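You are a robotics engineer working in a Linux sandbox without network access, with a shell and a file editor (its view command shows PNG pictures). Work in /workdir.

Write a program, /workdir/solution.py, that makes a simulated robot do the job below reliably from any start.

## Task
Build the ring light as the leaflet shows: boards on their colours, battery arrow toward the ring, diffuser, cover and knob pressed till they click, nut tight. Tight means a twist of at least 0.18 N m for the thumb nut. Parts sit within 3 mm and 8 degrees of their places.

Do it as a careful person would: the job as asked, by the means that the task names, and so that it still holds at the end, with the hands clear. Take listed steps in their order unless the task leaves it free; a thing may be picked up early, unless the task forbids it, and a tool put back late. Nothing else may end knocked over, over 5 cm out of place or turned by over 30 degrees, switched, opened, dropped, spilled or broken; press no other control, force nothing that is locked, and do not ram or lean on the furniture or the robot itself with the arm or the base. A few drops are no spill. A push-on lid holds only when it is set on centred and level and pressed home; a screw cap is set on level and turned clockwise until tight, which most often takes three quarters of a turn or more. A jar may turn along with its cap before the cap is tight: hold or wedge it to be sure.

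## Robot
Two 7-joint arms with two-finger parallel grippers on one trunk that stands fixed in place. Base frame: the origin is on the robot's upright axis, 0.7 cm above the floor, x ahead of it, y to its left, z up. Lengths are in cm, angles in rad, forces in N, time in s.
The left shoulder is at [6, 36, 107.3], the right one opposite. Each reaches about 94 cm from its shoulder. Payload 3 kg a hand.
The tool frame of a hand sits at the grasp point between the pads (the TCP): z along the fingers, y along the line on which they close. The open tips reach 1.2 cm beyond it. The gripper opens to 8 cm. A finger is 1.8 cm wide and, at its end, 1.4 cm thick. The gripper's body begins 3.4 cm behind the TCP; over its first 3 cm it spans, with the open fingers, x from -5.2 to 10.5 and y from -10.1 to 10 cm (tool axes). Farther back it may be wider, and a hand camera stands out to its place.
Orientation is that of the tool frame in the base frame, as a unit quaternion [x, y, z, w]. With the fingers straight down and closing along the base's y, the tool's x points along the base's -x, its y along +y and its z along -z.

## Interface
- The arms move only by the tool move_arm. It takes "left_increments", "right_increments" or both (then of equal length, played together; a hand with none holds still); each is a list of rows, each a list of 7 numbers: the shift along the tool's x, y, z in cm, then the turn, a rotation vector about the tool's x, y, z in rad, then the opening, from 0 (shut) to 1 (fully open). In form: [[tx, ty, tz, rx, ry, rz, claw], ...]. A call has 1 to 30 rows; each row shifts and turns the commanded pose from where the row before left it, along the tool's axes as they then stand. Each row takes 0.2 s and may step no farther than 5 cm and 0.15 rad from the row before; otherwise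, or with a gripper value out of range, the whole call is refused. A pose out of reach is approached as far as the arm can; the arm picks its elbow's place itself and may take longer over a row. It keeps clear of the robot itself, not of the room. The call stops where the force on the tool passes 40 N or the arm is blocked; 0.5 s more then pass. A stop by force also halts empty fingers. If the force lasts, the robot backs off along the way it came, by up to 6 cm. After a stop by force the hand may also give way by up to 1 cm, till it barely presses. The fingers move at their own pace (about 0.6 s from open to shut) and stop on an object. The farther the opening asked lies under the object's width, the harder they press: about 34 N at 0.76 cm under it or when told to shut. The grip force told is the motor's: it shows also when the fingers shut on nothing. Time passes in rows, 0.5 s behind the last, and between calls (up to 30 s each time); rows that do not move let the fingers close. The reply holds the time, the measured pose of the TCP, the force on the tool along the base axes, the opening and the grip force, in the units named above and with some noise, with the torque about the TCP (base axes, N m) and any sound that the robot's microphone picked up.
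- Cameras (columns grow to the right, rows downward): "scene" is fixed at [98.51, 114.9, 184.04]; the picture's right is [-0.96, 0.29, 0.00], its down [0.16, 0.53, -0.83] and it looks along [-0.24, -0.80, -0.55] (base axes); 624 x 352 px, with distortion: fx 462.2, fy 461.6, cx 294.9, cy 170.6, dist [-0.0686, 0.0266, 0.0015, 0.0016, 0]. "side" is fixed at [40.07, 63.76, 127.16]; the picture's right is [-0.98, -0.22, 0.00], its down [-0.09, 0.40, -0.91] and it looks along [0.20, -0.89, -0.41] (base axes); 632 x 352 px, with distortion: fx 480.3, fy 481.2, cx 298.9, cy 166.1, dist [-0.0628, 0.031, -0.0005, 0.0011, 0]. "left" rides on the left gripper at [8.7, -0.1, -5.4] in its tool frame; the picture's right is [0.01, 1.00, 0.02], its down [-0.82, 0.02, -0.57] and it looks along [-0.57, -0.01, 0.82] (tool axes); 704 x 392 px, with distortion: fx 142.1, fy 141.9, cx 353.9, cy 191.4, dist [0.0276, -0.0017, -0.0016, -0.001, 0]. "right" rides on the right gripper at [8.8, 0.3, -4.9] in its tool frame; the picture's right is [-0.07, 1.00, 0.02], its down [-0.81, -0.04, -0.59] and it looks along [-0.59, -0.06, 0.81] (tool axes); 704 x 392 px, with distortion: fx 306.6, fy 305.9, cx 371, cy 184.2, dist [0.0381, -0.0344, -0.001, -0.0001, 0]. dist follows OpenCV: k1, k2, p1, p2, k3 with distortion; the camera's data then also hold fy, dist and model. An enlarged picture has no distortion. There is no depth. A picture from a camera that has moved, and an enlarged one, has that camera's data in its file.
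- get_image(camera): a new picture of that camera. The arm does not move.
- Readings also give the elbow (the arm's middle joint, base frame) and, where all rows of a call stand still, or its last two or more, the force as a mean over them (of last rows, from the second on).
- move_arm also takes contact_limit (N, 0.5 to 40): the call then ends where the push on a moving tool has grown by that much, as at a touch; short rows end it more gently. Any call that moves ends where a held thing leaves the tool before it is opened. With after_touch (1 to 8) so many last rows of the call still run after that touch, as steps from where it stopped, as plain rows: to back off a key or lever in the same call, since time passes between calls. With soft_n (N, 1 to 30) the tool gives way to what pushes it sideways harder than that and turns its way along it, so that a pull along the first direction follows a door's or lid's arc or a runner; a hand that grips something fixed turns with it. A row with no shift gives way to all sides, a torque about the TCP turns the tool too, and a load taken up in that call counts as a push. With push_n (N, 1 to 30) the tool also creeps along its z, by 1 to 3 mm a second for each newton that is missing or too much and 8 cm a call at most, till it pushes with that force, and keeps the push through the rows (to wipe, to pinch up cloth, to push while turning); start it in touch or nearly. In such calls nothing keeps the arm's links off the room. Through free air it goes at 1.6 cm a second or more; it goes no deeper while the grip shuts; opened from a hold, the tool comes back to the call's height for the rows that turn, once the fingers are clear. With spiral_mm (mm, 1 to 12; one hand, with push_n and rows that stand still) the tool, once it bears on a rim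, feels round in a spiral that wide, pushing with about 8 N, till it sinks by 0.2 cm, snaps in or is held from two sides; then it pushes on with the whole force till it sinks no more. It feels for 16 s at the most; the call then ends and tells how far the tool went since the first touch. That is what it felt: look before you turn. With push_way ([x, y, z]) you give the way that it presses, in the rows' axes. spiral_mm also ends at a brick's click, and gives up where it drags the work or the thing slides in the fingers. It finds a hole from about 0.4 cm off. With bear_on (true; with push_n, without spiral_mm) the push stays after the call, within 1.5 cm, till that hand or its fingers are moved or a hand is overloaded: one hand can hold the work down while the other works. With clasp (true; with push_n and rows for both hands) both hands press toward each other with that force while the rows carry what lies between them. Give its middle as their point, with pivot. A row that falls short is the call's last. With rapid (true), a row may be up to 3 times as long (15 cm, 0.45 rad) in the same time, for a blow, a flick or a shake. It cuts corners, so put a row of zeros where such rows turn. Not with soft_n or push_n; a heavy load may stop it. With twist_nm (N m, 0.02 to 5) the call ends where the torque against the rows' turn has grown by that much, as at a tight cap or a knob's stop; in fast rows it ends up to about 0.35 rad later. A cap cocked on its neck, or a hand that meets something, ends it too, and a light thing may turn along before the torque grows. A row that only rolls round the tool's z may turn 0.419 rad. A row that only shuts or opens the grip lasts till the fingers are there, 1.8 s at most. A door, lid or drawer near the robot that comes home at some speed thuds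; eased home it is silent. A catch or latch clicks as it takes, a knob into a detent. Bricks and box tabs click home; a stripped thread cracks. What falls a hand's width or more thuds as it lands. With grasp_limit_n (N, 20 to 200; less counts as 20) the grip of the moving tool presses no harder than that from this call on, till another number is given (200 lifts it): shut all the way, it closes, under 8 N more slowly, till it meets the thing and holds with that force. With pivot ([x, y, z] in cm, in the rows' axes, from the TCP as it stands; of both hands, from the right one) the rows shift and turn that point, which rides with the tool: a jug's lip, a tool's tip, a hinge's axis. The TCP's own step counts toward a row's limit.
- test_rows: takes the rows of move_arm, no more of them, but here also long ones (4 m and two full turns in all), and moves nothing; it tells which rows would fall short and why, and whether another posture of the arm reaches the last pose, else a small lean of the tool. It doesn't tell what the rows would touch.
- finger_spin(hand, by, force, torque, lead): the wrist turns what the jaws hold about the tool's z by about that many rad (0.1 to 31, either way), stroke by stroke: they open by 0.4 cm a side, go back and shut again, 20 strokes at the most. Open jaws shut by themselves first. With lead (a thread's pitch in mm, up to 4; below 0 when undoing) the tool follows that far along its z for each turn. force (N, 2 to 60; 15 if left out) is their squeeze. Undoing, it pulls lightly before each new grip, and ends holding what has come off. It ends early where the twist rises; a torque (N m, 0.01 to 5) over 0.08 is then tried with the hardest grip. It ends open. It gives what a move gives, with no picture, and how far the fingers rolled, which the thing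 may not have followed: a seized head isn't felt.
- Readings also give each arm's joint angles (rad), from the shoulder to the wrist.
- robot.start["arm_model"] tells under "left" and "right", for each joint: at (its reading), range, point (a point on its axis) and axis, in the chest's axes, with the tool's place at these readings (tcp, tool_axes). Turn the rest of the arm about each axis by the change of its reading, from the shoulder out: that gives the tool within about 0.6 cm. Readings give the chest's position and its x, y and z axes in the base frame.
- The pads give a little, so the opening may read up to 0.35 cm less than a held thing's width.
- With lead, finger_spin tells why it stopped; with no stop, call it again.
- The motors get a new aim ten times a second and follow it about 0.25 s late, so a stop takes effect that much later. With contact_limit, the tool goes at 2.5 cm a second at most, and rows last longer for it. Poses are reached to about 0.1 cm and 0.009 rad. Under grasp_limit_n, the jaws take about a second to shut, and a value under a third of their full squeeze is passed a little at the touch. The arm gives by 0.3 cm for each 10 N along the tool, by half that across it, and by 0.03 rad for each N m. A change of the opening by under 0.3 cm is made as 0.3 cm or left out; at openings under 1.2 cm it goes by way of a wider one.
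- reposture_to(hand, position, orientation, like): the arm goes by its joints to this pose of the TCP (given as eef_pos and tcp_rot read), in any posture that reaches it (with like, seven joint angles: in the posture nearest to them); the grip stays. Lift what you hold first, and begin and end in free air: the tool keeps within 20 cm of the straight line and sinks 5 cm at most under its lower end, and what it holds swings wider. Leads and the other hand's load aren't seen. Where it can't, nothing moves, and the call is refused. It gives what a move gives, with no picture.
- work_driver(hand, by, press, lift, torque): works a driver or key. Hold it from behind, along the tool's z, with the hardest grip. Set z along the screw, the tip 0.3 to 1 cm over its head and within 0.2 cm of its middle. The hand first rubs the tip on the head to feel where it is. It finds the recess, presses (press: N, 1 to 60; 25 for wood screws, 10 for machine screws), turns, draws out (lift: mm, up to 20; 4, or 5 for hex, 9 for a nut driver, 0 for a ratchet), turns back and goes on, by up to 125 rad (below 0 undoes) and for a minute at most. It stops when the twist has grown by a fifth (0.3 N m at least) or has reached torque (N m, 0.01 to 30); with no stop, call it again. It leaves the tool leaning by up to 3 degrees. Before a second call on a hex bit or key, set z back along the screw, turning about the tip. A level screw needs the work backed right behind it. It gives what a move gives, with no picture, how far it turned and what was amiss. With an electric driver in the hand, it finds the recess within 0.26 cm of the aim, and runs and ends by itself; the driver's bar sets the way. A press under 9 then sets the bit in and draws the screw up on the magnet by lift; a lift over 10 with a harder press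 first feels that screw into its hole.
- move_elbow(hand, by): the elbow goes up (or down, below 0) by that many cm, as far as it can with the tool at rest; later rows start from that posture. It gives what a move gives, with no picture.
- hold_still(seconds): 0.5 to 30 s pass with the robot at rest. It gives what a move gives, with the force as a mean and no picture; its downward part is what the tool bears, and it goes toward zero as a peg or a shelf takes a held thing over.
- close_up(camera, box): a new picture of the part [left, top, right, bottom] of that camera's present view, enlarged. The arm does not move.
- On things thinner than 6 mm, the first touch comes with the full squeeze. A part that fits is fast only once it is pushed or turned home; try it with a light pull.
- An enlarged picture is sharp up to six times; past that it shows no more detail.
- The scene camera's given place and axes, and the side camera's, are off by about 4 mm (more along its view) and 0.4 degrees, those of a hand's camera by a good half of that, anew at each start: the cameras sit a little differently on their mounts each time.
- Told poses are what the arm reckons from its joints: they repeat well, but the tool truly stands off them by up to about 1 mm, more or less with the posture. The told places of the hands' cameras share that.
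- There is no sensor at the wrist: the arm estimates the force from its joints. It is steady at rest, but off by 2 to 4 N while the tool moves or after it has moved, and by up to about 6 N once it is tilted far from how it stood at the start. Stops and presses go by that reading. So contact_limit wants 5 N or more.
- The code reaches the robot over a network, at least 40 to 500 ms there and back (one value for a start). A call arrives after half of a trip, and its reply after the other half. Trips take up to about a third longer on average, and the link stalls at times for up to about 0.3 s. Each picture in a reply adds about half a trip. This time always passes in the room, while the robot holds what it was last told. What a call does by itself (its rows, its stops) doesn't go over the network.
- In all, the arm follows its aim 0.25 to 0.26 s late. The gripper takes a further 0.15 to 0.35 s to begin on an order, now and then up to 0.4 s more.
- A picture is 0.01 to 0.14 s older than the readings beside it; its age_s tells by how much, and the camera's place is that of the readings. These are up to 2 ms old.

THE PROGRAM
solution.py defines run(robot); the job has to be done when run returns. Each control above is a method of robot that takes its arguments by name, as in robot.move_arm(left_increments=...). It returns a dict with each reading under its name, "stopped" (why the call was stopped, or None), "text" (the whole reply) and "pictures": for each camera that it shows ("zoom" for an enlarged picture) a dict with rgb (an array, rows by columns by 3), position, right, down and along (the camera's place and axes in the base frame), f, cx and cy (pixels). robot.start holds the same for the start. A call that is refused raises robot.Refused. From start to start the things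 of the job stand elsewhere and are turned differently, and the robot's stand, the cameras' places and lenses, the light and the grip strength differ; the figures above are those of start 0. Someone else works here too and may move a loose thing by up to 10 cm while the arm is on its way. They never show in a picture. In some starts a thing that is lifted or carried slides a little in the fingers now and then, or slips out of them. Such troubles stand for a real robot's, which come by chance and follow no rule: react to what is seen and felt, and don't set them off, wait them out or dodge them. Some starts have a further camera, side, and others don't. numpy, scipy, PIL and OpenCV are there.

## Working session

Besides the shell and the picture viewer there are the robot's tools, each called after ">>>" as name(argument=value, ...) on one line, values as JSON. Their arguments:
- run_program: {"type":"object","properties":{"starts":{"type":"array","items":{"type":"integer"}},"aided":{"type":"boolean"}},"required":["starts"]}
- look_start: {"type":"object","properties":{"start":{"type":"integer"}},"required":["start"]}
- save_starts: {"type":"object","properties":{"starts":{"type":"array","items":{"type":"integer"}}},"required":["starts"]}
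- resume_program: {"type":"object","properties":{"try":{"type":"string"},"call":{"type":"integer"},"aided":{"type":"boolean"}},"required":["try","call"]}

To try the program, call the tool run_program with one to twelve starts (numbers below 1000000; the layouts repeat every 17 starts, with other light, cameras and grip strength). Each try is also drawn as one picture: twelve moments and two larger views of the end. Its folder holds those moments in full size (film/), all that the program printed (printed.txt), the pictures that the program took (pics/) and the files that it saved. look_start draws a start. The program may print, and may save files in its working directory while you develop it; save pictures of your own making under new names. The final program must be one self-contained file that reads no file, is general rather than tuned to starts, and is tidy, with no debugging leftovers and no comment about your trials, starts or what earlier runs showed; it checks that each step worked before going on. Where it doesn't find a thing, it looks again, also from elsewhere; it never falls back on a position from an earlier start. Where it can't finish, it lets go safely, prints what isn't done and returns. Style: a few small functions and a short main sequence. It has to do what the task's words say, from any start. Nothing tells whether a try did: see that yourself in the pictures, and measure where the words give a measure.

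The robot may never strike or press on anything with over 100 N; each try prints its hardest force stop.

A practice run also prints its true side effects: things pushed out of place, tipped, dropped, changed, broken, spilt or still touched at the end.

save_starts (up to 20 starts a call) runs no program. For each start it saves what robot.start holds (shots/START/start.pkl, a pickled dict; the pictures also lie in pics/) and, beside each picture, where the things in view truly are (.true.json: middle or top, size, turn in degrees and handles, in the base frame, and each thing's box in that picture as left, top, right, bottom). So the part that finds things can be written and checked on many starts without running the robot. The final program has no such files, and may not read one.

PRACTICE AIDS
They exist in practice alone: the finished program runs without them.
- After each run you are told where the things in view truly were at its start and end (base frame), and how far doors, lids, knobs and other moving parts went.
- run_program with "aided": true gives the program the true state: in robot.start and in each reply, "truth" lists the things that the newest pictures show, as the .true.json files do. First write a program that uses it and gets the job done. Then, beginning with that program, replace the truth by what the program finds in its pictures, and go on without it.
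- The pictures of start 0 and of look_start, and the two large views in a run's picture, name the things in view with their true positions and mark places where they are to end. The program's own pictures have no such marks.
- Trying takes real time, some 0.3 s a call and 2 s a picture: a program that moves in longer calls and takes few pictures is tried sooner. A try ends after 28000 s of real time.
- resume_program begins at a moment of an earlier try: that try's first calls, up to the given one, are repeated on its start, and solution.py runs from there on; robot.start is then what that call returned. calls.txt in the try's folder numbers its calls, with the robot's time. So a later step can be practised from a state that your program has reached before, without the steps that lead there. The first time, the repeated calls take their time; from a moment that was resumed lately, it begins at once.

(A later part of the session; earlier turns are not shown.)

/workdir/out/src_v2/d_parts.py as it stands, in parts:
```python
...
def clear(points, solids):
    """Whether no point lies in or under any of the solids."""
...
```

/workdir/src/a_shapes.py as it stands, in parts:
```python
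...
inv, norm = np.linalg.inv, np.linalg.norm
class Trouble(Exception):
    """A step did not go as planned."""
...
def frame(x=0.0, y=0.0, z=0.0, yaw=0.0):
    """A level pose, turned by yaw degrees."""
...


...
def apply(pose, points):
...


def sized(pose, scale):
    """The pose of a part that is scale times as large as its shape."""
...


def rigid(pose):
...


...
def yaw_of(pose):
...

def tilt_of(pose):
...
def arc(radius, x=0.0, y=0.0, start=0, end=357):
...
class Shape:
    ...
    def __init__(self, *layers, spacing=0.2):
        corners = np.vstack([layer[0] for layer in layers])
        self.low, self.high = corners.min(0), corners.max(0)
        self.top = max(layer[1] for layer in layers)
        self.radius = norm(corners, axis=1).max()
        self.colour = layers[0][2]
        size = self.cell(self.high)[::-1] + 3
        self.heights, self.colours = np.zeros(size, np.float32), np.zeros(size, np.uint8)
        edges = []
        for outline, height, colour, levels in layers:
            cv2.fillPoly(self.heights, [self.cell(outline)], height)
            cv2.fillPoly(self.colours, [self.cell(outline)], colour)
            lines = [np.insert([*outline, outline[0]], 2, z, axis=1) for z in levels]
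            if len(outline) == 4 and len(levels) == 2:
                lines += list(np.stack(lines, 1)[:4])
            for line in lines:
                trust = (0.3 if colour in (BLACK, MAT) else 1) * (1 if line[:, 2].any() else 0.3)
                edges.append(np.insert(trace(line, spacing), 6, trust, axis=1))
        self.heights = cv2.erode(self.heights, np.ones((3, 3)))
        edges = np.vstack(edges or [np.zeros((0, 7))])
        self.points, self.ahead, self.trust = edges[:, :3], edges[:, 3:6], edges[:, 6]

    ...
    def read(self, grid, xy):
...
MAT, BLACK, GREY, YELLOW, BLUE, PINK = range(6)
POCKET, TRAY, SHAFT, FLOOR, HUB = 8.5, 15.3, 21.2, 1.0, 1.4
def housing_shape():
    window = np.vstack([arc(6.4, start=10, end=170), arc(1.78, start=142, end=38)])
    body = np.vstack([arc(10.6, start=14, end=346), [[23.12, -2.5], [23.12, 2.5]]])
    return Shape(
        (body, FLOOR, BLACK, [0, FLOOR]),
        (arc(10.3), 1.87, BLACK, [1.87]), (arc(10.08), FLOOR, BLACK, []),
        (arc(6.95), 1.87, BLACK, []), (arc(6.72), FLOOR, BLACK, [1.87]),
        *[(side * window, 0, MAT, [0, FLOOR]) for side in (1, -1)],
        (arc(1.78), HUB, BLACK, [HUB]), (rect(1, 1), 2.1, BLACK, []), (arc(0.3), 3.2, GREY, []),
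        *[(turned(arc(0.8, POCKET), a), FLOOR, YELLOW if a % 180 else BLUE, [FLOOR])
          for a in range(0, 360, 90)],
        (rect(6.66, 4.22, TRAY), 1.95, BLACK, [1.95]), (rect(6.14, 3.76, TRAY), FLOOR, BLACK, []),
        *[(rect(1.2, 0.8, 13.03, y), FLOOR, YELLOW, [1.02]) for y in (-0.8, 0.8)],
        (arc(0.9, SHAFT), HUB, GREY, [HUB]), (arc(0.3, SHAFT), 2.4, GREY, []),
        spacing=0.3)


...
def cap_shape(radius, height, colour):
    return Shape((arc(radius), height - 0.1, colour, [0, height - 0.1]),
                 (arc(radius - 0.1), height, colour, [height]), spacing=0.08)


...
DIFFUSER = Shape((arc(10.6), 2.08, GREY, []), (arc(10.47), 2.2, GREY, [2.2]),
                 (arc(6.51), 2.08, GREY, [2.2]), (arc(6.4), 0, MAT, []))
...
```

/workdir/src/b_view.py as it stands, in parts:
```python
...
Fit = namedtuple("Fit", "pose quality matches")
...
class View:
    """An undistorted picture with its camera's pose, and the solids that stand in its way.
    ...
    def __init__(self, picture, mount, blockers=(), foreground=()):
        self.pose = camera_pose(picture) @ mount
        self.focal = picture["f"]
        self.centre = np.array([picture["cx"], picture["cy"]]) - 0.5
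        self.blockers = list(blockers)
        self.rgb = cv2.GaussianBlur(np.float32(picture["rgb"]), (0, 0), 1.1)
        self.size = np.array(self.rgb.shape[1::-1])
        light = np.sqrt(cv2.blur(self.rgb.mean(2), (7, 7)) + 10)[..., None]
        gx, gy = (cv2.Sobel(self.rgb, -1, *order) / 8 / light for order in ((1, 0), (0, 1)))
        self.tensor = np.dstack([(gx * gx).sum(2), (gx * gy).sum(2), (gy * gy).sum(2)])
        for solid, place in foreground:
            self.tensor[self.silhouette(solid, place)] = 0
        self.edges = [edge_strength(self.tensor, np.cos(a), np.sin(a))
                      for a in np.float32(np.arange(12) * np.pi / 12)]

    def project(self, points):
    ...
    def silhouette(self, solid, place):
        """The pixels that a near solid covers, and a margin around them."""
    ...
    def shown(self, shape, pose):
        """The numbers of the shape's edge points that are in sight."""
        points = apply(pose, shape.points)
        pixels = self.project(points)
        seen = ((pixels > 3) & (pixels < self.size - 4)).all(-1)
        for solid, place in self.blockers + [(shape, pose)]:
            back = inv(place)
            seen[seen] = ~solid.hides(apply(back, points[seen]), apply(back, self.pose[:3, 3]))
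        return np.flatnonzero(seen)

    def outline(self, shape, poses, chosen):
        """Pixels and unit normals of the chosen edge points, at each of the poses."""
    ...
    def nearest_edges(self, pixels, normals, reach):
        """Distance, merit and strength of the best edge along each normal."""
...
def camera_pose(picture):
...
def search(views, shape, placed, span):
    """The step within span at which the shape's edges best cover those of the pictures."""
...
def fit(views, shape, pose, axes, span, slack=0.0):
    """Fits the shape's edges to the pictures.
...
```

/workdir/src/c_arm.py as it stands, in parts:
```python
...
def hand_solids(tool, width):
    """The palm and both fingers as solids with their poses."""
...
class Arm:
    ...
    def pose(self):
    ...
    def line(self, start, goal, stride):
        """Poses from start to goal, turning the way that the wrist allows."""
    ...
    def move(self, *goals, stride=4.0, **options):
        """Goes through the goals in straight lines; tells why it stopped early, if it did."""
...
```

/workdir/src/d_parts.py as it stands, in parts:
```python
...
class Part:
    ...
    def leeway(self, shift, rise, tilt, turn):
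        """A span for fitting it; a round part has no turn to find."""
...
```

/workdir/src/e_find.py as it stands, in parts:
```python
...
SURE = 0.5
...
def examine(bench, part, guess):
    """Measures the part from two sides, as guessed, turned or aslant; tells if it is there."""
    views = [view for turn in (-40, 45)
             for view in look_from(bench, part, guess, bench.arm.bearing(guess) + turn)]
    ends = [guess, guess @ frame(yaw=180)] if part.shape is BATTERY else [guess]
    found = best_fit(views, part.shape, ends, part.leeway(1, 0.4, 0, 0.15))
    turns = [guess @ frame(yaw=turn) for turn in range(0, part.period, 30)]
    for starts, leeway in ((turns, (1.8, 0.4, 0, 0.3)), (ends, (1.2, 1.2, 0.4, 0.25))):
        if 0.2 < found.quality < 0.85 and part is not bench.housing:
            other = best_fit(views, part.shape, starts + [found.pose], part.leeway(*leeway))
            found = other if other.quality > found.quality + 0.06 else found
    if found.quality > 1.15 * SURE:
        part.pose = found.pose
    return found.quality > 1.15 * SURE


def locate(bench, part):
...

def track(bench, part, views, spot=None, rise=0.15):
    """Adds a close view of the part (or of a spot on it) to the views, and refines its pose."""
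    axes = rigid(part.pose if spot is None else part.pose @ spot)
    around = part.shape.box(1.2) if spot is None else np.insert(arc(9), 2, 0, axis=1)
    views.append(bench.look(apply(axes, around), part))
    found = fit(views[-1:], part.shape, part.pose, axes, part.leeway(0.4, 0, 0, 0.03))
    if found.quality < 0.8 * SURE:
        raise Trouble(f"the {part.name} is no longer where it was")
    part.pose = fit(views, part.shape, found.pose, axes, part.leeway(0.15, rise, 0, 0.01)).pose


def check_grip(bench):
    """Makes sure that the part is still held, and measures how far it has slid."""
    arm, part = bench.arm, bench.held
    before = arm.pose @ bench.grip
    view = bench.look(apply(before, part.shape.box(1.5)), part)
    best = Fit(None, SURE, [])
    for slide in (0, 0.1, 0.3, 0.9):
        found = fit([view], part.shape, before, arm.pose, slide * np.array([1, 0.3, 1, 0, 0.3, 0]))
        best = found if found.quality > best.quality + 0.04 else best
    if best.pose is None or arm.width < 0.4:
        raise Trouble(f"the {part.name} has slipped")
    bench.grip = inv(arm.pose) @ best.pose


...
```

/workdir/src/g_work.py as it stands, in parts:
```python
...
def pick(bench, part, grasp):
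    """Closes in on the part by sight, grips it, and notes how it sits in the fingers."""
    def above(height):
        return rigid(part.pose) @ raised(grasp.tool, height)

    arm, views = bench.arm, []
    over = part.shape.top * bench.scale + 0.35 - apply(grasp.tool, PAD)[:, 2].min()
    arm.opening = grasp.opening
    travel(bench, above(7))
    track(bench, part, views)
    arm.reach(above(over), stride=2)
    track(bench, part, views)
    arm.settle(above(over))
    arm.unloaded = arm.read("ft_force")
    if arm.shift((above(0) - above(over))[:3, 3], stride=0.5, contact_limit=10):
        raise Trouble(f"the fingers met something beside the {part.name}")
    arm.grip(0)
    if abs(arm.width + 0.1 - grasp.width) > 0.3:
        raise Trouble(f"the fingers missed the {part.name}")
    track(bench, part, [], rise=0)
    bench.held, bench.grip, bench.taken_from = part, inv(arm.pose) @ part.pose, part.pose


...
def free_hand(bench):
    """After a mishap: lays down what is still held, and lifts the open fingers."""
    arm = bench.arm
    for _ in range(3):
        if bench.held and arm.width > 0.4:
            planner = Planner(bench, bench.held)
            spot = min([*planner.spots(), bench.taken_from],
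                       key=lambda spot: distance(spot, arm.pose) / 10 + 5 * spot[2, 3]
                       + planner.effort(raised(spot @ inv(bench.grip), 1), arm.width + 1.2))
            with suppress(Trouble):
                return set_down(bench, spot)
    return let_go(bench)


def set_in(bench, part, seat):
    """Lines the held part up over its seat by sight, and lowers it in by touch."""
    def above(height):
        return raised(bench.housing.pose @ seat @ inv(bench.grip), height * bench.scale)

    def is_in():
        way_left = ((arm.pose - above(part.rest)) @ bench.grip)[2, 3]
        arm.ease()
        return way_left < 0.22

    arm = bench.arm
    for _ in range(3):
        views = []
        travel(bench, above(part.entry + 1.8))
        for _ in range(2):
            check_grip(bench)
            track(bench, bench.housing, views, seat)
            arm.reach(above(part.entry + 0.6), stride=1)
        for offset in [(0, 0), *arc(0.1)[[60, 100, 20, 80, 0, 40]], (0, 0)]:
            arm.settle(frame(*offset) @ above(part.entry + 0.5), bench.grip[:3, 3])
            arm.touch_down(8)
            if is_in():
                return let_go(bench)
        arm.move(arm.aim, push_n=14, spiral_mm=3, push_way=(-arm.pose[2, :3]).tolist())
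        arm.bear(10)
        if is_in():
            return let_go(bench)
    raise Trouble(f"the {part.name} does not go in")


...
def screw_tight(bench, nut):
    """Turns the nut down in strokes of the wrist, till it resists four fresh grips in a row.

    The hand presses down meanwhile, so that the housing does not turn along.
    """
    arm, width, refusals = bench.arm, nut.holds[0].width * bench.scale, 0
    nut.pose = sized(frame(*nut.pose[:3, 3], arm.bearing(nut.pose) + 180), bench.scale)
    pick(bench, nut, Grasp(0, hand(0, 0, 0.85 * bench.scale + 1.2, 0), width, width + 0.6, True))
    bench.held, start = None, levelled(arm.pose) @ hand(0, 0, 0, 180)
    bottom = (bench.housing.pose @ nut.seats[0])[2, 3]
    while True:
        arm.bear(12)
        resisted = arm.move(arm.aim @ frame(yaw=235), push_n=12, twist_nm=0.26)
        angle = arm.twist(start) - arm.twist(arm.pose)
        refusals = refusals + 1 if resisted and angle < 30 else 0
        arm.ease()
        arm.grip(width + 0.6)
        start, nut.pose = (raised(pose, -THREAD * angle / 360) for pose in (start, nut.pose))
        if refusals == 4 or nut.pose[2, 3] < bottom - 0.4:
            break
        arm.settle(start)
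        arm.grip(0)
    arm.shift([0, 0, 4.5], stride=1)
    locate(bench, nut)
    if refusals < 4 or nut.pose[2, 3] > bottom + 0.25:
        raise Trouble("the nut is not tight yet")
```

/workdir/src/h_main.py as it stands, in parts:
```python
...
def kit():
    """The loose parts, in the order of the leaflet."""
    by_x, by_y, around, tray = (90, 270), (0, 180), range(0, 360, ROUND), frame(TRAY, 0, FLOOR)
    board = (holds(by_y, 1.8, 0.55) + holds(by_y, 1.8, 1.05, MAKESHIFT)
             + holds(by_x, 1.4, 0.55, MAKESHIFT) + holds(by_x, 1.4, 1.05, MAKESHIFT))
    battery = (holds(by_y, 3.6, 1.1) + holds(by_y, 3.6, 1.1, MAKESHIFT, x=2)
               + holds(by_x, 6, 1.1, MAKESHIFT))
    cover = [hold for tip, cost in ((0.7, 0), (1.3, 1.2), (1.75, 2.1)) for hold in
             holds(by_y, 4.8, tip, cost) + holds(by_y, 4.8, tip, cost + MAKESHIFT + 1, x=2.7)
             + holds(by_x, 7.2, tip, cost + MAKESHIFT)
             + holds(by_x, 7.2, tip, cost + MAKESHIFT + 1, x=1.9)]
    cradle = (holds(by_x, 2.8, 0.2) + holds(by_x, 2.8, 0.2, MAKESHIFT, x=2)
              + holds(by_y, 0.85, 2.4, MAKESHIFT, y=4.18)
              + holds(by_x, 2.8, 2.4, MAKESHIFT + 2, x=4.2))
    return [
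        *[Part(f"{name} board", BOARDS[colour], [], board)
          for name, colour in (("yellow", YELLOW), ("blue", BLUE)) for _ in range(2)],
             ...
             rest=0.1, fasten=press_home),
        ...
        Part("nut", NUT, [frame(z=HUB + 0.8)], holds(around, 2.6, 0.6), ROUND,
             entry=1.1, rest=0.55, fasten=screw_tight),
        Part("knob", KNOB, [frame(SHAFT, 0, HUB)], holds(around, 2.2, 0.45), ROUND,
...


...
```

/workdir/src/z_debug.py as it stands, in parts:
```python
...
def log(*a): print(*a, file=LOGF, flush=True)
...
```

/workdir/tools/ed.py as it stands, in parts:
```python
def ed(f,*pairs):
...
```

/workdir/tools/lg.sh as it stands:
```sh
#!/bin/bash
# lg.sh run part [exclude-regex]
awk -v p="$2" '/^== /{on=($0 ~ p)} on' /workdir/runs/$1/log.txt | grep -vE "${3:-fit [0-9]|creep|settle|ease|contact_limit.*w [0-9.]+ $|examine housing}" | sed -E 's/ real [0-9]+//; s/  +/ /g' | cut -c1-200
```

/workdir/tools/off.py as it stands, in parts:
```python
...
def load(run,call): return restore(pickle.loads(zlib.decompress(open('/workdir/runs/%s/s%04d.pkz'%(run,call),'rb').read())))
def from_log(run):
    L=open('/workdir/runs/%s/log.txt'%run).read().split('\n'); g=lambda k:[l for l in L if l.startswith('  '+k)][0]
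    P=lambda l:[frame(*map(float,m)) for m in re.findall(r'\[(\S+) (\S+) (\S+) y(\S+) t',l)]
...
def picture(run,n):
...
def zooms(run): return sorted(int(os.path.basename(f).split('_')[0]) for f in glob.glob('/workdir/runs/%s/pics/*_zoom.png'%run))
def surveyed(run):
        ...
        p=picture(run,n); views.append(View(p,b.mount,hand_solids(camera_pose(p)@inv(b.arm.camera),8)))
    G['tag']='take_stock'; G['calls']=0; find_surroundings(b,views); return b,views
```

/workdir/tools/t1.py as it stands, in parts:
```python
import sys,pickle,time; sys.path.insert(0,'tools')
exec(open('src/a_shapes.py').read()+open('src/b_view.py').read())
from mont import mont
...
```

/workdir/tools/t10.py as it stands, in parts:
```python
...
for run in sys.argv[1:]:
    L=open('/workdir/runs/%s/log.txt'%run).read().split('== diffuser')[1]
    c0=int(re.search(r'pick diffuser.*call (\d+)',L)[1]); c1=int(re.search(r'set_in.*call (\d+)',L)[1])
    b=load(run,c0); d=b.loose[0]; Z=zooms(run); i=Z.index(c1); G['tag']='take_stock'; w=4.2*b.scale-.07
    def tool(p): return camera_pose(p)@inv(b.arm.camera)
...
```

View /workdir/out/m.png

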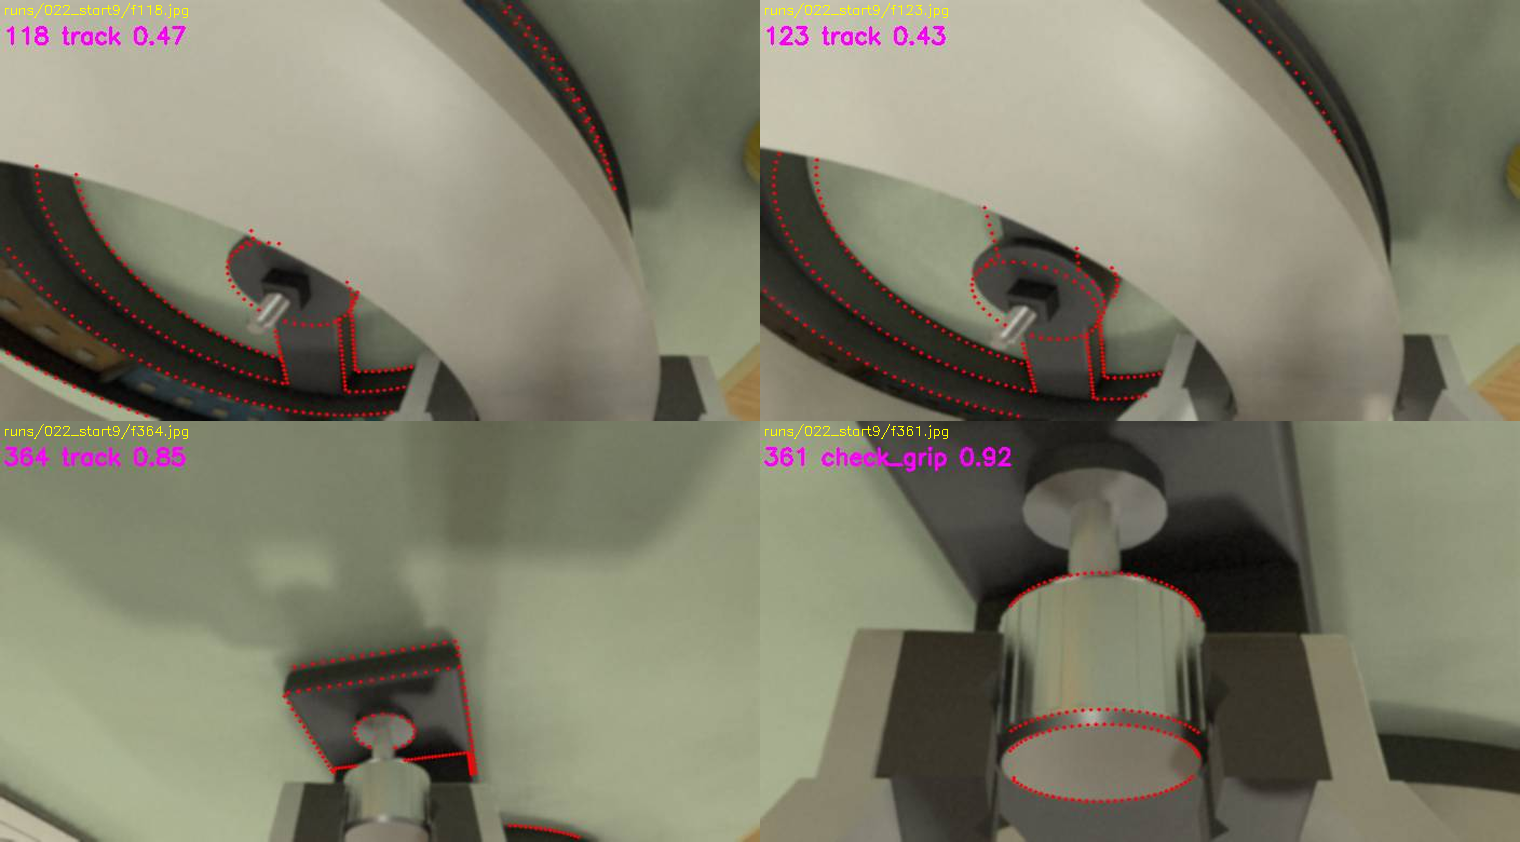

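```bash
cd /workdir && cat >> tools/off.py <<'EOF'
def zoom_calls(run): return [int(l.split()[0]) for l in open('/workdir/runs/%s/calls.txt'%run) if l.strip().endswith('close_up')]
EOF
sed -i 's/i=Z.index(c1)/i=zoom_calls(run).index(c1)/' tools/t10.py; ls runs/022_start9/pics/*zoom.png | wc -l; grep -c close_up runs/022_start9/calls.txt; python3 tools/t10.py 022_start{9,10,11,7,13,14,15,16}
```

```text
193
193Traceback (most recent call last):
  File "/workdir/tools/t10.py", line 8, in <module>
    p=picture(run,c1); v=View(p,b.mount,hand_solids(tool(p),w)); grip=inv(tool(p))@fit([v],DIFFUSER,d.pose,rigid(d.pose),d.leeway(.4,0,0,0)).pose
  File "/workdir/tools/off.py", line 18, in picture
    f=glob.glob('/workdir/runs/%s/pics/%03d_zoom.png'%(run,n))[0]; d=json.load(open(f[:-3]+'json')); d['rgb']=cv2.imread(f)[...,::-1]; return d
      ~~~~~~~~~~~~~~~~~~~~~~~~~~~~~~~~~~~~~~~~~~~~~~~~~~~~~~~~^^^
IndexError: list index out of range
```

```bash
cd /workdir && sed -i 's/p=picture(run,c1)/p=picture(run,Z[i])/' tools/t10.py; python3 tools/t10.py 022_start{9,10,11,7,13,14,15,16}
```

```text
022_start9 324 q0.44 [ 1. -1.] q0.48 [1.3 1.8] q0.40 [ 0.9 -1. ] q0.41 [ 1.1 -1.1]
022_start9 328 q0.44 [ 1.2 -1. ] q0.45 [ 1.3 -1.1] q0.38 [ 1.2 -1. ] q0.40 [ 1.3 -1. ]
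022_start10 335 q0.60 [0.7 1.9] q0.58 [0.5 2.2] q0.32 [ 0.3 -0.3] q0.34 [ 0.5 -0.4]
022_start10 338 q0.40 [ 0.7 -0.2] q0.41 [ 0.8 -0.2] q0.36 [ 0.8 -0.2] q0.37 [ 0.8 -0.2]
022_start11 325 q0.56 [0.8 0.5] q0.57 [0.9 0.6] q0.39 [-0.  -1.2] q0.38 [-0.  -1.5]
022_start11 329 q0.45 [ 0.  -1.3] q0.57 [2.1 3.4] q0.40 [-0.  -1.3] q0.39 [ 0.  -1.4]
022_start7 328 q0.52 [-0.1  1.7] q0.58 [-0.1  1.9] q0.42 [-0.8 -0.9] q0.48 [-0.6  2.2]
022_start7 331 q0.45 [-0.4 -1.2] q0.45 [-0.4 -1.3] q0.39 [-0.5 -1.2] q0.39 [-0.4 -1.3]
022_start13 322 q0.52 [ 0.4 -0.5] q0.57 [ 0.5 -0.5] q0.48 [ 0.4 -0.5] q0.52 [ 0.5 -0.7]
022_start13 325 q0.50 [ 0.5 -0.5] q0.53 [ 0.6 -0.6] q0.51 [ 0.8 -0.2] q0.53 [ 0.7 -0.2]
022_start14 327 q0.54 [-0.   0.1] q0.55 [0.1 0.1] q0.48 [-0.1  0.2] q0.49 [0.  0.1]
022_start14 330 q0.66 [ 0.4 -0.2] q0.66 [ 0.4 -0.2] q0.57 [ 0.4 -0.2] q0.57 [ 0.4 -0.2]
022_start15 330 q0.58 [-0.8 -0.9] q0.60 [-0.8 -1.1] q0.53 [-0.7 -0.8] q0.57 [-0.8 -1. ]
022_start15 333 q0.54 [-0.7 -1.5] q0.56 [-0.7 -1.6] q0.50 [-0.6 -1.3] q0.52 [-0.6 -1.5]
022_start16 309 q0.46 [0.2 0.3] q0.48 [1.3 2.2] q0.37 [0.1 0.3] q0.37 [0.1 0.4]
022_start16 312 q0.46 [0.2 0.3] q0.46 [0.1 0.4] q0.42 [0.2 0.3] q0.42 [0.2 0.4]
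```

View /workdir/out/m.png

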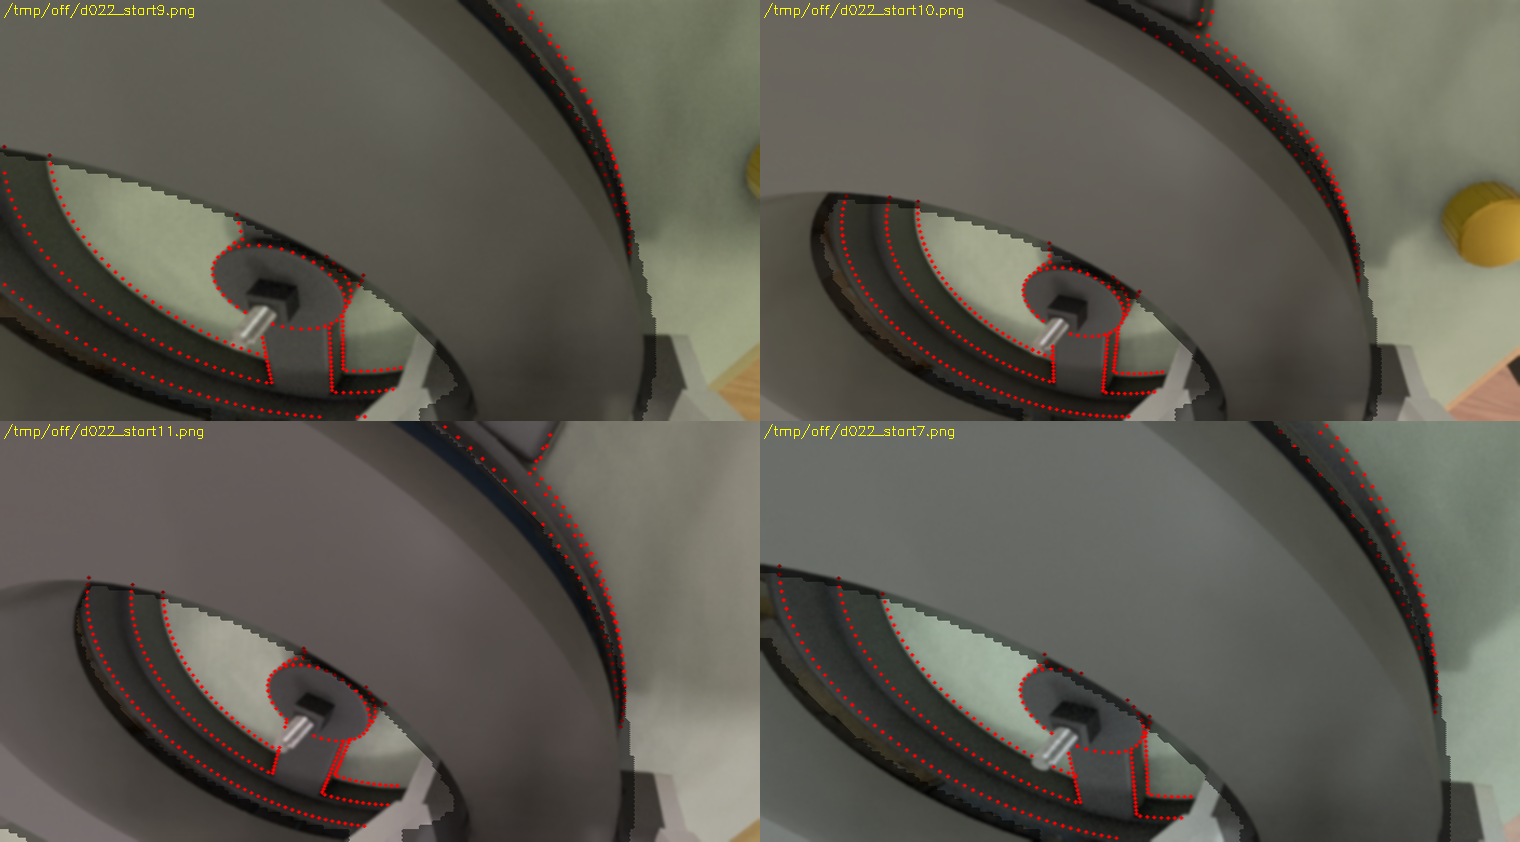

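```bash
cd /workdir && cat > tools/t11.py <<'EOF'
from off import *
R={}
for run in sys.argv[1:]:
    L=open('/workdir/runs/%s/log.txt'%run).read().split('== diffuser')[1]
    c0=int(re.search(r'pick diffuser.*call (\d+)',L)[1]); c1=int(re.search(r'set_in.*call (\d+)',L)[1])
    b=load(run,c0); d=b.loose[0]; Z=zooms(run); C=zoom_calls(run); i=C.index(c1); G['tag']='take_stock'; w=4.2*b.scale-.07
    def tool(p): return camera_pose(p)@inv(b.arm.camera)
    p=picture(run,Z[i]); v=View(p,b.mount,hand_solids(tool(p),w)); grip=inv(tool(p))@fit([v],DIFFUSER,d.pose,rigid(d.pose),d.leeway(.4,0,0,0)).pose
    j=C.index(c0)
    for n in (Z[j-3],Z[j-2],Z[i+4]):
        p=picture(run,n); held=[(DIFFUSER,tool(p)@grip)] if n==Z[i+4] else []
        v=View(p,b.mount,hand_solids(tool(p),w if held else 8)+held,held); H=b.housing.pose; S=b.housing.shape
        if held: H=fit([v],S,H,rigid(H),b.housing.leeway(.1,0,0,.005)).pose
        ch=v.shown(S,H); P=S.points[ch]; r=norm(P[:,:2],axis=1)
        px,nm=v.outline(S,np.array([H]),ch); px,nm=px[0],nm[0]; sh,me,st=v.nearest_edges(px,nm,5)
        up=((v.project(apply(H,P+[0,0,.01]))-px)*nm).sum(1)/.01; out=((v.project(apply(H,P+.01*P*[1,1,0]/r[:,None]))-px)*nm).sum(1)/.01
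        for rr,z in ((6.4,0),(6.4,1),(6.72,1.87),(10.3,1.87),(10.6,0),(10.6,1),(1.78,1.4)):
            k=(abs(r-rr)<.02)&(abs(P[:,2]-z)<.01)&(st>.25); R.setdefault((rr,z,bool(held)),[]).append(np.c_[sh,up,out,st][k])
for k,v in sorted(R.items()):
    A=np.vstack(v)
    for sg in (1,-1):
        B=A[A[:,1]*A[:,2]*sg>0]
        if len(B)>20: print(k,sg,len(B),'dr only %.3f'%np.median(B[:,0]/B[:,2]),'dz only %.3f'%np.median(B[:,0]/B[:,1]),'st %.2f'%np.median(B[:,3]))
EOF
python3 tools/t11.py 022_start{9,10,11,7,13,14,15,16}
```

```text
(1.78, 1.4, False) 1 274 dr only -0.015 dz only -0.032 st 0.86
(1.78, 1.4, False) -1 279 dr only -0.056 dz only 0.155 st 0.78
(1.78, 1.4, True) 1 110 dr only -0.001 dz only -0.001 st 0.88
(1.78, 1.4, True) -1 129 dr only -0.008 dz only 0.008 st 0.80
(6.4, 0, False) 1 1127 dr only 0.081 dz only 0.178 st 0.88
(6.4, 0, False) -1 53 dr only -0.032 dz only 1.553 st 0.81
(6.4, 0, True) 1 326 dr only 0.145 dz only 0.101 st 0.88
(6.4, 1, False) 1 1153 dr only -0.094 dz only -0.729 st 0.82
(6.4, 1, False) -1 608 dr only -0.003 dz only 0.027 st 0.83
(6.4, 1, True) 1 333 dr only 0.171 dz only 0.108 st 0.56
(6.72, 1.87, False) 1 1447 dr only 0.185 dz only 0.337 st 0.89
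(6.72, 1.87, False) -1 774 dr only -0.059 dz only 0.216 st 0.83
(6.72, 1.87, True) 1 299 dr only 0.229 dz only 0.110 st 0.42
(10.3, 1.87, False) 1 2451 dr only -0.053 dz only -0.076 st 0.90
(10.3, 1.87, False) -1 837 dr only -0.134 dz only 0.635 st 0.86
(10.3, 1.87, True) -1 84 dr only 0.142 dz only -0.899 st 0.63
(10.6, 0, False) 1 74 dr only 0.002 dz only 0.124 st 0.83
(10.6, 0, False) -1 652 dr only -0.019 dz only 0.138 st 0.83
(10.6, 0, True) -1 139 dr only 0.003 dz only -0.015 st 0.73
(10.6, 1, False) 1 794 dr only 0.007 dz only 0.047 st 0.84
(10.6, 1, False) -1 669 dr only 0.073 dz only -0.750 st 0.82
(10.6, 1, True) 1 24 dr only 0.034 dz only 0.395 st 0.81
(10.6, 1, True) -1 138 dr only 0.009 dz only -0.062 st 0.74
```

```bash
cd /workdir && cat > tools/sh.sh <<'EOF'
#!/bin/bash
/workdir/tools/lg.sh "$1" "$2" "$3" | sed -E "s/the right tool went since the first touch//; s/\['push_n', 'push_way', 'spiral_mm'\]/spiral/; s/\(right hand\)//; s/: the torque grew by the amount asked//; s/\['push_n', 'twist_nm'\]/T/; s/ \[\]//g; s/ call [0-9]+ t=[0-9]+$//; s/examine ([a-z ]+) \[[^]]*\] ->/ex \1/" | cut -c1-170
EOF
chmod +x tools/sh.sh; tools/sh.sh 022_start14 blue | head -22; grep -B3 -A3 "force on the tool" runs/022_start10/log.txt | cut -c1-170 | head -12; for s in 7 13 11; do echo $s; tools/sh.sh 022_start$s nut | grep "move T" | tail -7 | sed -E 's/F .*tw/tw/'; done; grep -h -B1 "heard" runs/022_start*/log.txt | grep -E "move.*heard" | awk '{print $0}' | sed -E 's/.*F \[[^]]* ([0-9.]+) *\].* w ([0-9.]+).*/\1@\2/' | tr '\n' ' '
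```

```text
== blue board
 ex blue board True [77.74 -51.62 75.83 y-178.2 t0.0]
 seat_taken None [30.67 0.22 -1.00 y-95.8 t0.0]
 pick blue board pitch -0 w 1.67 open 2.87 h 1.71 twist -31 stretch 65.3
 picked w 1.61 F 34
 set_in twist 42 stretch 60.7
 move 1 F [-1.1 0. 2.2] tcp [ 77.71 -51.64 78.74] tw -31 Mz -0.16 w 0.00 stopped in row 1 : the held thing left the tool
 TROUBLE in set_in stopped in row 1 : the held thing left the tool; the commanded pose is now the
 free_hand w 0.00
 ex blue board True [77.87 -51.66 75.84 y-178.1 t0.0]
 seat_taken None [30.75 0.37 -1.00 y-95.7 t0.0]
 pick blue board pitch -0 w 1.67 open 2.87 h 1.71 twist -31 stretch 65.4
 picked w 1.58 F 34
 set_in twist 43 stretch 60.6
 bear [8] 5 F [-1.2 -0.2 7.2] rel [-0.00 0.07 0.57 y0.1 t0.7] 
 ex blue board True [73.71 -23.35 76.73 y-82.2 t0.1]
 seat_taken 0 [-0.06 -0.00 -0.03 y0.2 t0.1]
== blue board
 ex blue board True [70.19 -55.11 75.79 y-2.4 t0.0]
 seat_taken None [-50.34 8.32 -1.03 y-100.1 t0.0]
 pick blue board pitch -18 w 1.67 open 2.87 h 1.93 twist -31 stretch 53.7
 picked w 1.58 F 34
7
 move T 1 tw -100 Mz -0.20 w 2.63 ('using', -84.0, 76.2) ('b nut', 11.0, 78.6)
 move T 1 tw -100 Mz -0.26 w 2.63 ('using', -84.0, 76.2) ('b nut', 131.0, 78.6)
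 move T 1 tw 9 Mz 0.10 w 2.66 stopped in row 18  ('using', -84.0, 76.2) ('b nut', 2
 move T 1 tw 131 Mz 0.04 w 2.63 stopped in row 2  ('using', -84.0, 76.2) ('b nut', 2.
 move T 1 tw 130 Mz 0.03 w 2.63 stopped in row 2  ('using', -84.0, 76.2) ('b nut', 2.0
 move T 1 tw 132 Mz 0.22 w 2.63 stopped in row 2  ('using', -84.0, 76.2) ('b nut', 
 move T 1 tw 131 Mz 0.14 w 2.63 stopped in row 2  ('using', -84.0, 76.2) ('b nut', 2
13
 move T 1 tw -100 Mz 0.09 w 2.62 ('using', -88.0, 74.6) ('b nut', -79.0, 76.9)
 move T 1 tw -100 Mz 0.01 w 2.64 ('using', -88.0, 74.6) ('b nut', 42.0, 76.9)
 move T 1 tw 92 Mz 0.04 w 2.60 stopped in row 7  ('using', -86.0, 74.6) ('b nut', 18
 move T 1 tw 121 Mz -0.03 w 2.62 stopped in row 3  ('using', -85.0, 74.6) ('b nut', 
 move T 1 tw 110 Mz 0.06 w 2.66 stopped in row 4  ('using', -85.0, 74.6) ('b nut', 1
 move T 1 tw 119 Mz 0.15 w 2.60 stopped in row 3  ('using', -85.0, 74.6) ('b nut',
 move T 1 tw 117 Mz 0.38 w 2.62 stopped in row 4  ('using', -83.0, 74.6) ('b nut', 
11
 move T 1 tw -100 Mz 0.03 w 2.35 ('using', -96.0, 75.4) ('b nut', 19.0, 77.6)
 move T 1 tw -100 Mz -0.02 w 2.35 ('using', -96.0, 75.4) ('b nut', 145.0, 77.5)
 move T 1 tw -79 Mz -0.03 w 2.30 stopped in row 28  ('using', -96.0, 75.4) ('b nut'
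 move T 1 tw 125 Mz -0.13 w 2.30 stopped in row 3  ('using', -95.0, 75.4) ('b nut',
 move T 1 tw 123 Mz -0.19 w 2.30 stopped in row 3  ('using', -93.0, 75.4) ('b nut',
 move T 1 tw 125 Mz -0.08 w 2.30 stopped in row 3  ('using', -92.0, 75.4) ('b nut'
 move T 1 tw 119 Mz -0.19 w 2.30 stopped in row 3  ('using', -92.0, 75.4) ('b nut',
20.8@7.99 16.@0.00 13.1@0.00 11.4@7.95 18.6@0.00 14.9@0.00 21.5@8.00 18.3@0.00 14.9@0.00 17.9@7.96 14.4@0.00 19.3@0.00 14.4@7.96 15.3@0.00 23.3@0.00 21.5@7.97 22.@0.00 17.3@0.00 20.9@7.92 19.9@0.00 13.7@0.00 22.6@7.97 25.1@0.00 25.@0.00 
```

```bash
cd /workdir && grep -B3 -A2 "stopped" runs/022_start10/log.txt | grep -v -E "torque|twist_nm" | grep -B3 -A2 stopped | cut -c1-200 | head -14; PYTHONPATH=tools python3 - <<'EOF'
from ed import ed
ed('a_shapes.py','(1 if line[:, 2].any() else 0.3)','(1 if line[:, 2].max() > 0.1 else 0.3)',
'(body, FLOOR, BLACK, [0, FLOOR])','(body, FLOOR, BLACK, [0.1, FLOOR])','0, MAT, [0, FLOOR])','0, MAT, [0.1, FLOOR])','colour, [0, height - 0.1])','colour, [0.05, height - 0.1])')
ed('b_view.py','''        for solid, place in foreground:
            self.tensor[self.silhouette(solid, place)] = 0
''','''        self.clear = np.ones(self.rgb.shape[:2], bool)
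        for solid, place in foreground:
            self.clear &= ~self.silhouette(solid, place)
        self.tensor[~self.clear] = 0
''','''        for solid, place in self.blockers +''','''        seen[seen] = self.clear[tuple(pixels[seen].astype(int).T[::-1])]
        for solid, place in self.blockers +''')
ed('e_find.py','''def track(bench, part, views, spot=None, rise=0.15):''','''def least_shift(view, shape, pose, axes, spans):
    """The fit within the first span, or within a later and wider one if that is clearly better."""
    best = Fit(pose, 0, [])
    for span in spans:
        found = fit([view], shape, pose, axes, span)
        best = found if found.quality > best.quality + 0.06 else best
    return best


def track(bench, part, views, spot=None):''','''    found = fit(views[-1:], part.shape, part.pose, axes, part.leeway(0.4, 0, 0, 0.03))
    if found.quality < 0.8 * SURE:
        raise Trouble(f"the {part.name} is no longer where it was")
    part.pose = fit(views, part.shape, found.pose, axes, part.leeway(0.15, rise, 0, 0.01)).pose
''','''    spans = np.outer([0.1, 0.5], part.leeway(1, 0, 0, 0.07))
    found = least_shift(views[-1], part.shape, part.pose, axes, spans)
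    if found.quality < (0.55 if bench.held else 0.9) * SURE:
        raise Trouble(f"the {part.name} is no longer where it was")
    part.pose = fit(views, part.shape, found.pose, axes, spans[0]).pose
''','''    best = Fit(None, SURE, [])
    for slide in (0, 0.1, 0.3, 0.9):
        found = fit([view], part.shape, before, arm.pose, slide * np.array([1, 0.3, 1, 0, 0.3, 0]))
        best = found if found.quality > best.quality + 0.04 else best
    if best.pose is None or arm.width < 0.4:
        raise Trouble(f"the {part.name} has slipped")
    bench.grip = inv(arm.pose) @ best.pose
''','''    slides = np.outer([0, 0.1, 0.3, 0.9], [1, 0.3, 1, 0, 0.3, 0])
    found = least_shift(view, part.shape, before, arm.pose, slides)
    if found.quality < SURE or arm.width < 0.4:
        raise Trouble(f"the {part.name} has slipped")
    bench.grip = inv(arm.pose) @ found.pose
''','''    if found.quality > 1.15 * SURE:
        part.pose = found.pose
''','''    if found.quality > 1.15 * SURE:
        part.pose, (x, y, z) = found.pose, found.pose[:3, 3]
        if abs(z - bench.level) < 0.3 and tilt_of(part.pose) < 3:
            part.pose = sized(frame(x, y, bench.level, yaw_of(part.pose)), bench.scale)
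''')
ed('g_work.py',', [], rise=0)',', [])','''    for _ in range(3):
        views = []
''','''    for ring in (arc(0.1)[::20], arc(0.2)[::12], arc(0.1)[10::20]):
        views = []
''','*arc(0.1)[[60, 100, 20, 80, 0, 40]]','*-ring','''        resisted = arm.move(arm.aim @ frame(yaw=235), push_n=12, twist_nm=0.26)
''','''        stroke, limit = (235, 0.26) if refusals < 3 else (24, 0.6)
        arm.move(arm.aim @ frame(yaw=stroke), push_n=12, twist_nm=limit)
''','if resisted and angle < 30','if angle < 30','''till it resists four fresh grips in a row.

    The hand presses down meanwhile, so that the housing does not turn along.
''','''till it stops three fresh grips in a row.

    A stop recoils a little, so one more short stroke follows. The hand presses down all the
    while, so that the housing does not turn along.
''')
ed('h_main.py','rest=0.55','rest=0.65')
EOF
python3 tools/t10.py 022_start{9,10,11,7,13,14,15,16} | cut -d' ' -f1,2,3- | sed -E 's/ +/ /g'
```

```text
    settle 1 [-0.1   0.13 -0.04]
    bear [8] [] 2 F [-1.3 -1.1  6.9] rel [-0.02 -0.02 1.07 y0.2 t0.4] 
    ease [] [] 2 F [0.5 0.3 1.1] rel [-0.02 -0.04 1.10 y0.1 t0.2] 
    move [] ['push_n', 'push_way', 'spiral_mm'] 1 F [-0.1 -1.1  2.4] rel [0.04 0.24 1.09 y0.1 t0.1] the right tool went since the first touch: [0.01, 0.27, 0.02] | stops so far: 1, the hardest at 40 N
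    bear [10] [] 2 F [-3.3 -3.1 10.8] rel [0.05 0.25 1.09 y0.1 t0.1] stops so far: 1, the hardest at 40 N
    ease [] [] 1 F [-0.3 -0.3  1.3] rel [-0.05 0.19 1.10 y0.1 t0.1] stops so far: 1, the hardest at 40 N
022_start9 324 q0.46 [ 0.8 -1. ] q0.49 [ 1. -1.1] q0.46 [ 0.8 -1. ] q0.47 [ 1. -1.1]
022_start9 328 q0.49 [ 1.2 -0.9] q0.51 [ 1.3 -1.1] q0.49 [ 1.2 -0.9] q0.50 [ 1.3 -1. ]
022_start10 335 q0.41 [ 0.3 -0.3] q0.53 [0.3 2.4] q0.43 [ 0.3 -0.3] q0.46 [ 0.4 -0.3]
022_start10 338 q0.46 [ 0.7 -0.2] q0.47 [ 0.8 -0.2] q0.46 [ 0.8 -0.2] q0.48 [ 0.9 -0.2]
022_start11 325 q0.50 [ 0.1 -0.7] q0.50 [ 0.1 -0.7] q0.43 [ 0.2 -0.6] q0.48 [ 0. -1.4]
022_start11 329 q0.49 [ 0. -1.4] q0.49 [ 0. -1.5] q0.49 [ 0. -1.3] q0.48 [ 0.1 -1.4]
022_start7 328 q0.48 [-0.7 -1.1] q0.47 [-0.7 3.7] q0.47 [-0.7 -1. ] q0.47 [-0.5 -1.2]
022_start7 331 q0.49 [-0.5 -1.2] q0.49 [-0.4 -1.3] q0.49 [-0.5 -1.2] q0.49 [-0.4 -1.3]
022_start13 322 q0.53 [ 0.3 -0.6] q0.55 [ 0.4 -0.7] q0.53 [ 0.2 -0.6] q0.54 [ 0.4 -0.7]
022_start13 325 q0.52 [ 0.4 -0.6] q0.52 [ 0.5 -0.6] q0.47 [ 0.4 -0.7] q0.48 [ 0.4 -0.7]
022_start14 327 q0.52 [ 0. -0.] q0.51 [ 0.2 -0.2] q0.53 [-0.1 0. ] q0.55 [ 0. -0.]
022_start14 330 q0.62 [ 0.4 -0.3] q0.63 [ 0.4 -0.3] q0.62 [ 0.4 -0.3] q0.62 [ 0.4 -0.3]
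022_start15 330 q0.55 [-0.9 -1.2] q0.58 [-0.9 -1.3] q0.57 [-0.8 -1.2] q0.57 [-0.9 -1.3]
022_start15 333 q0.51 [-0.8 -1.5] q0.52 [-0.8 -1.6] q0.48 [-0.8 -1.5] q0.49 [-0.9 -1.7]
022_start16 309 q0.49 [0.2 0.3] q0.49 [0.1 0.3] q0.49 [0.1 0.3] q0.49 [0.1 0.3]
022_start16 312 q0.51 [0.2 0.3] q0.51 [0.2 0.3] q0.53 [0.2 0.3] q0.53 [0.2 0.3]
```

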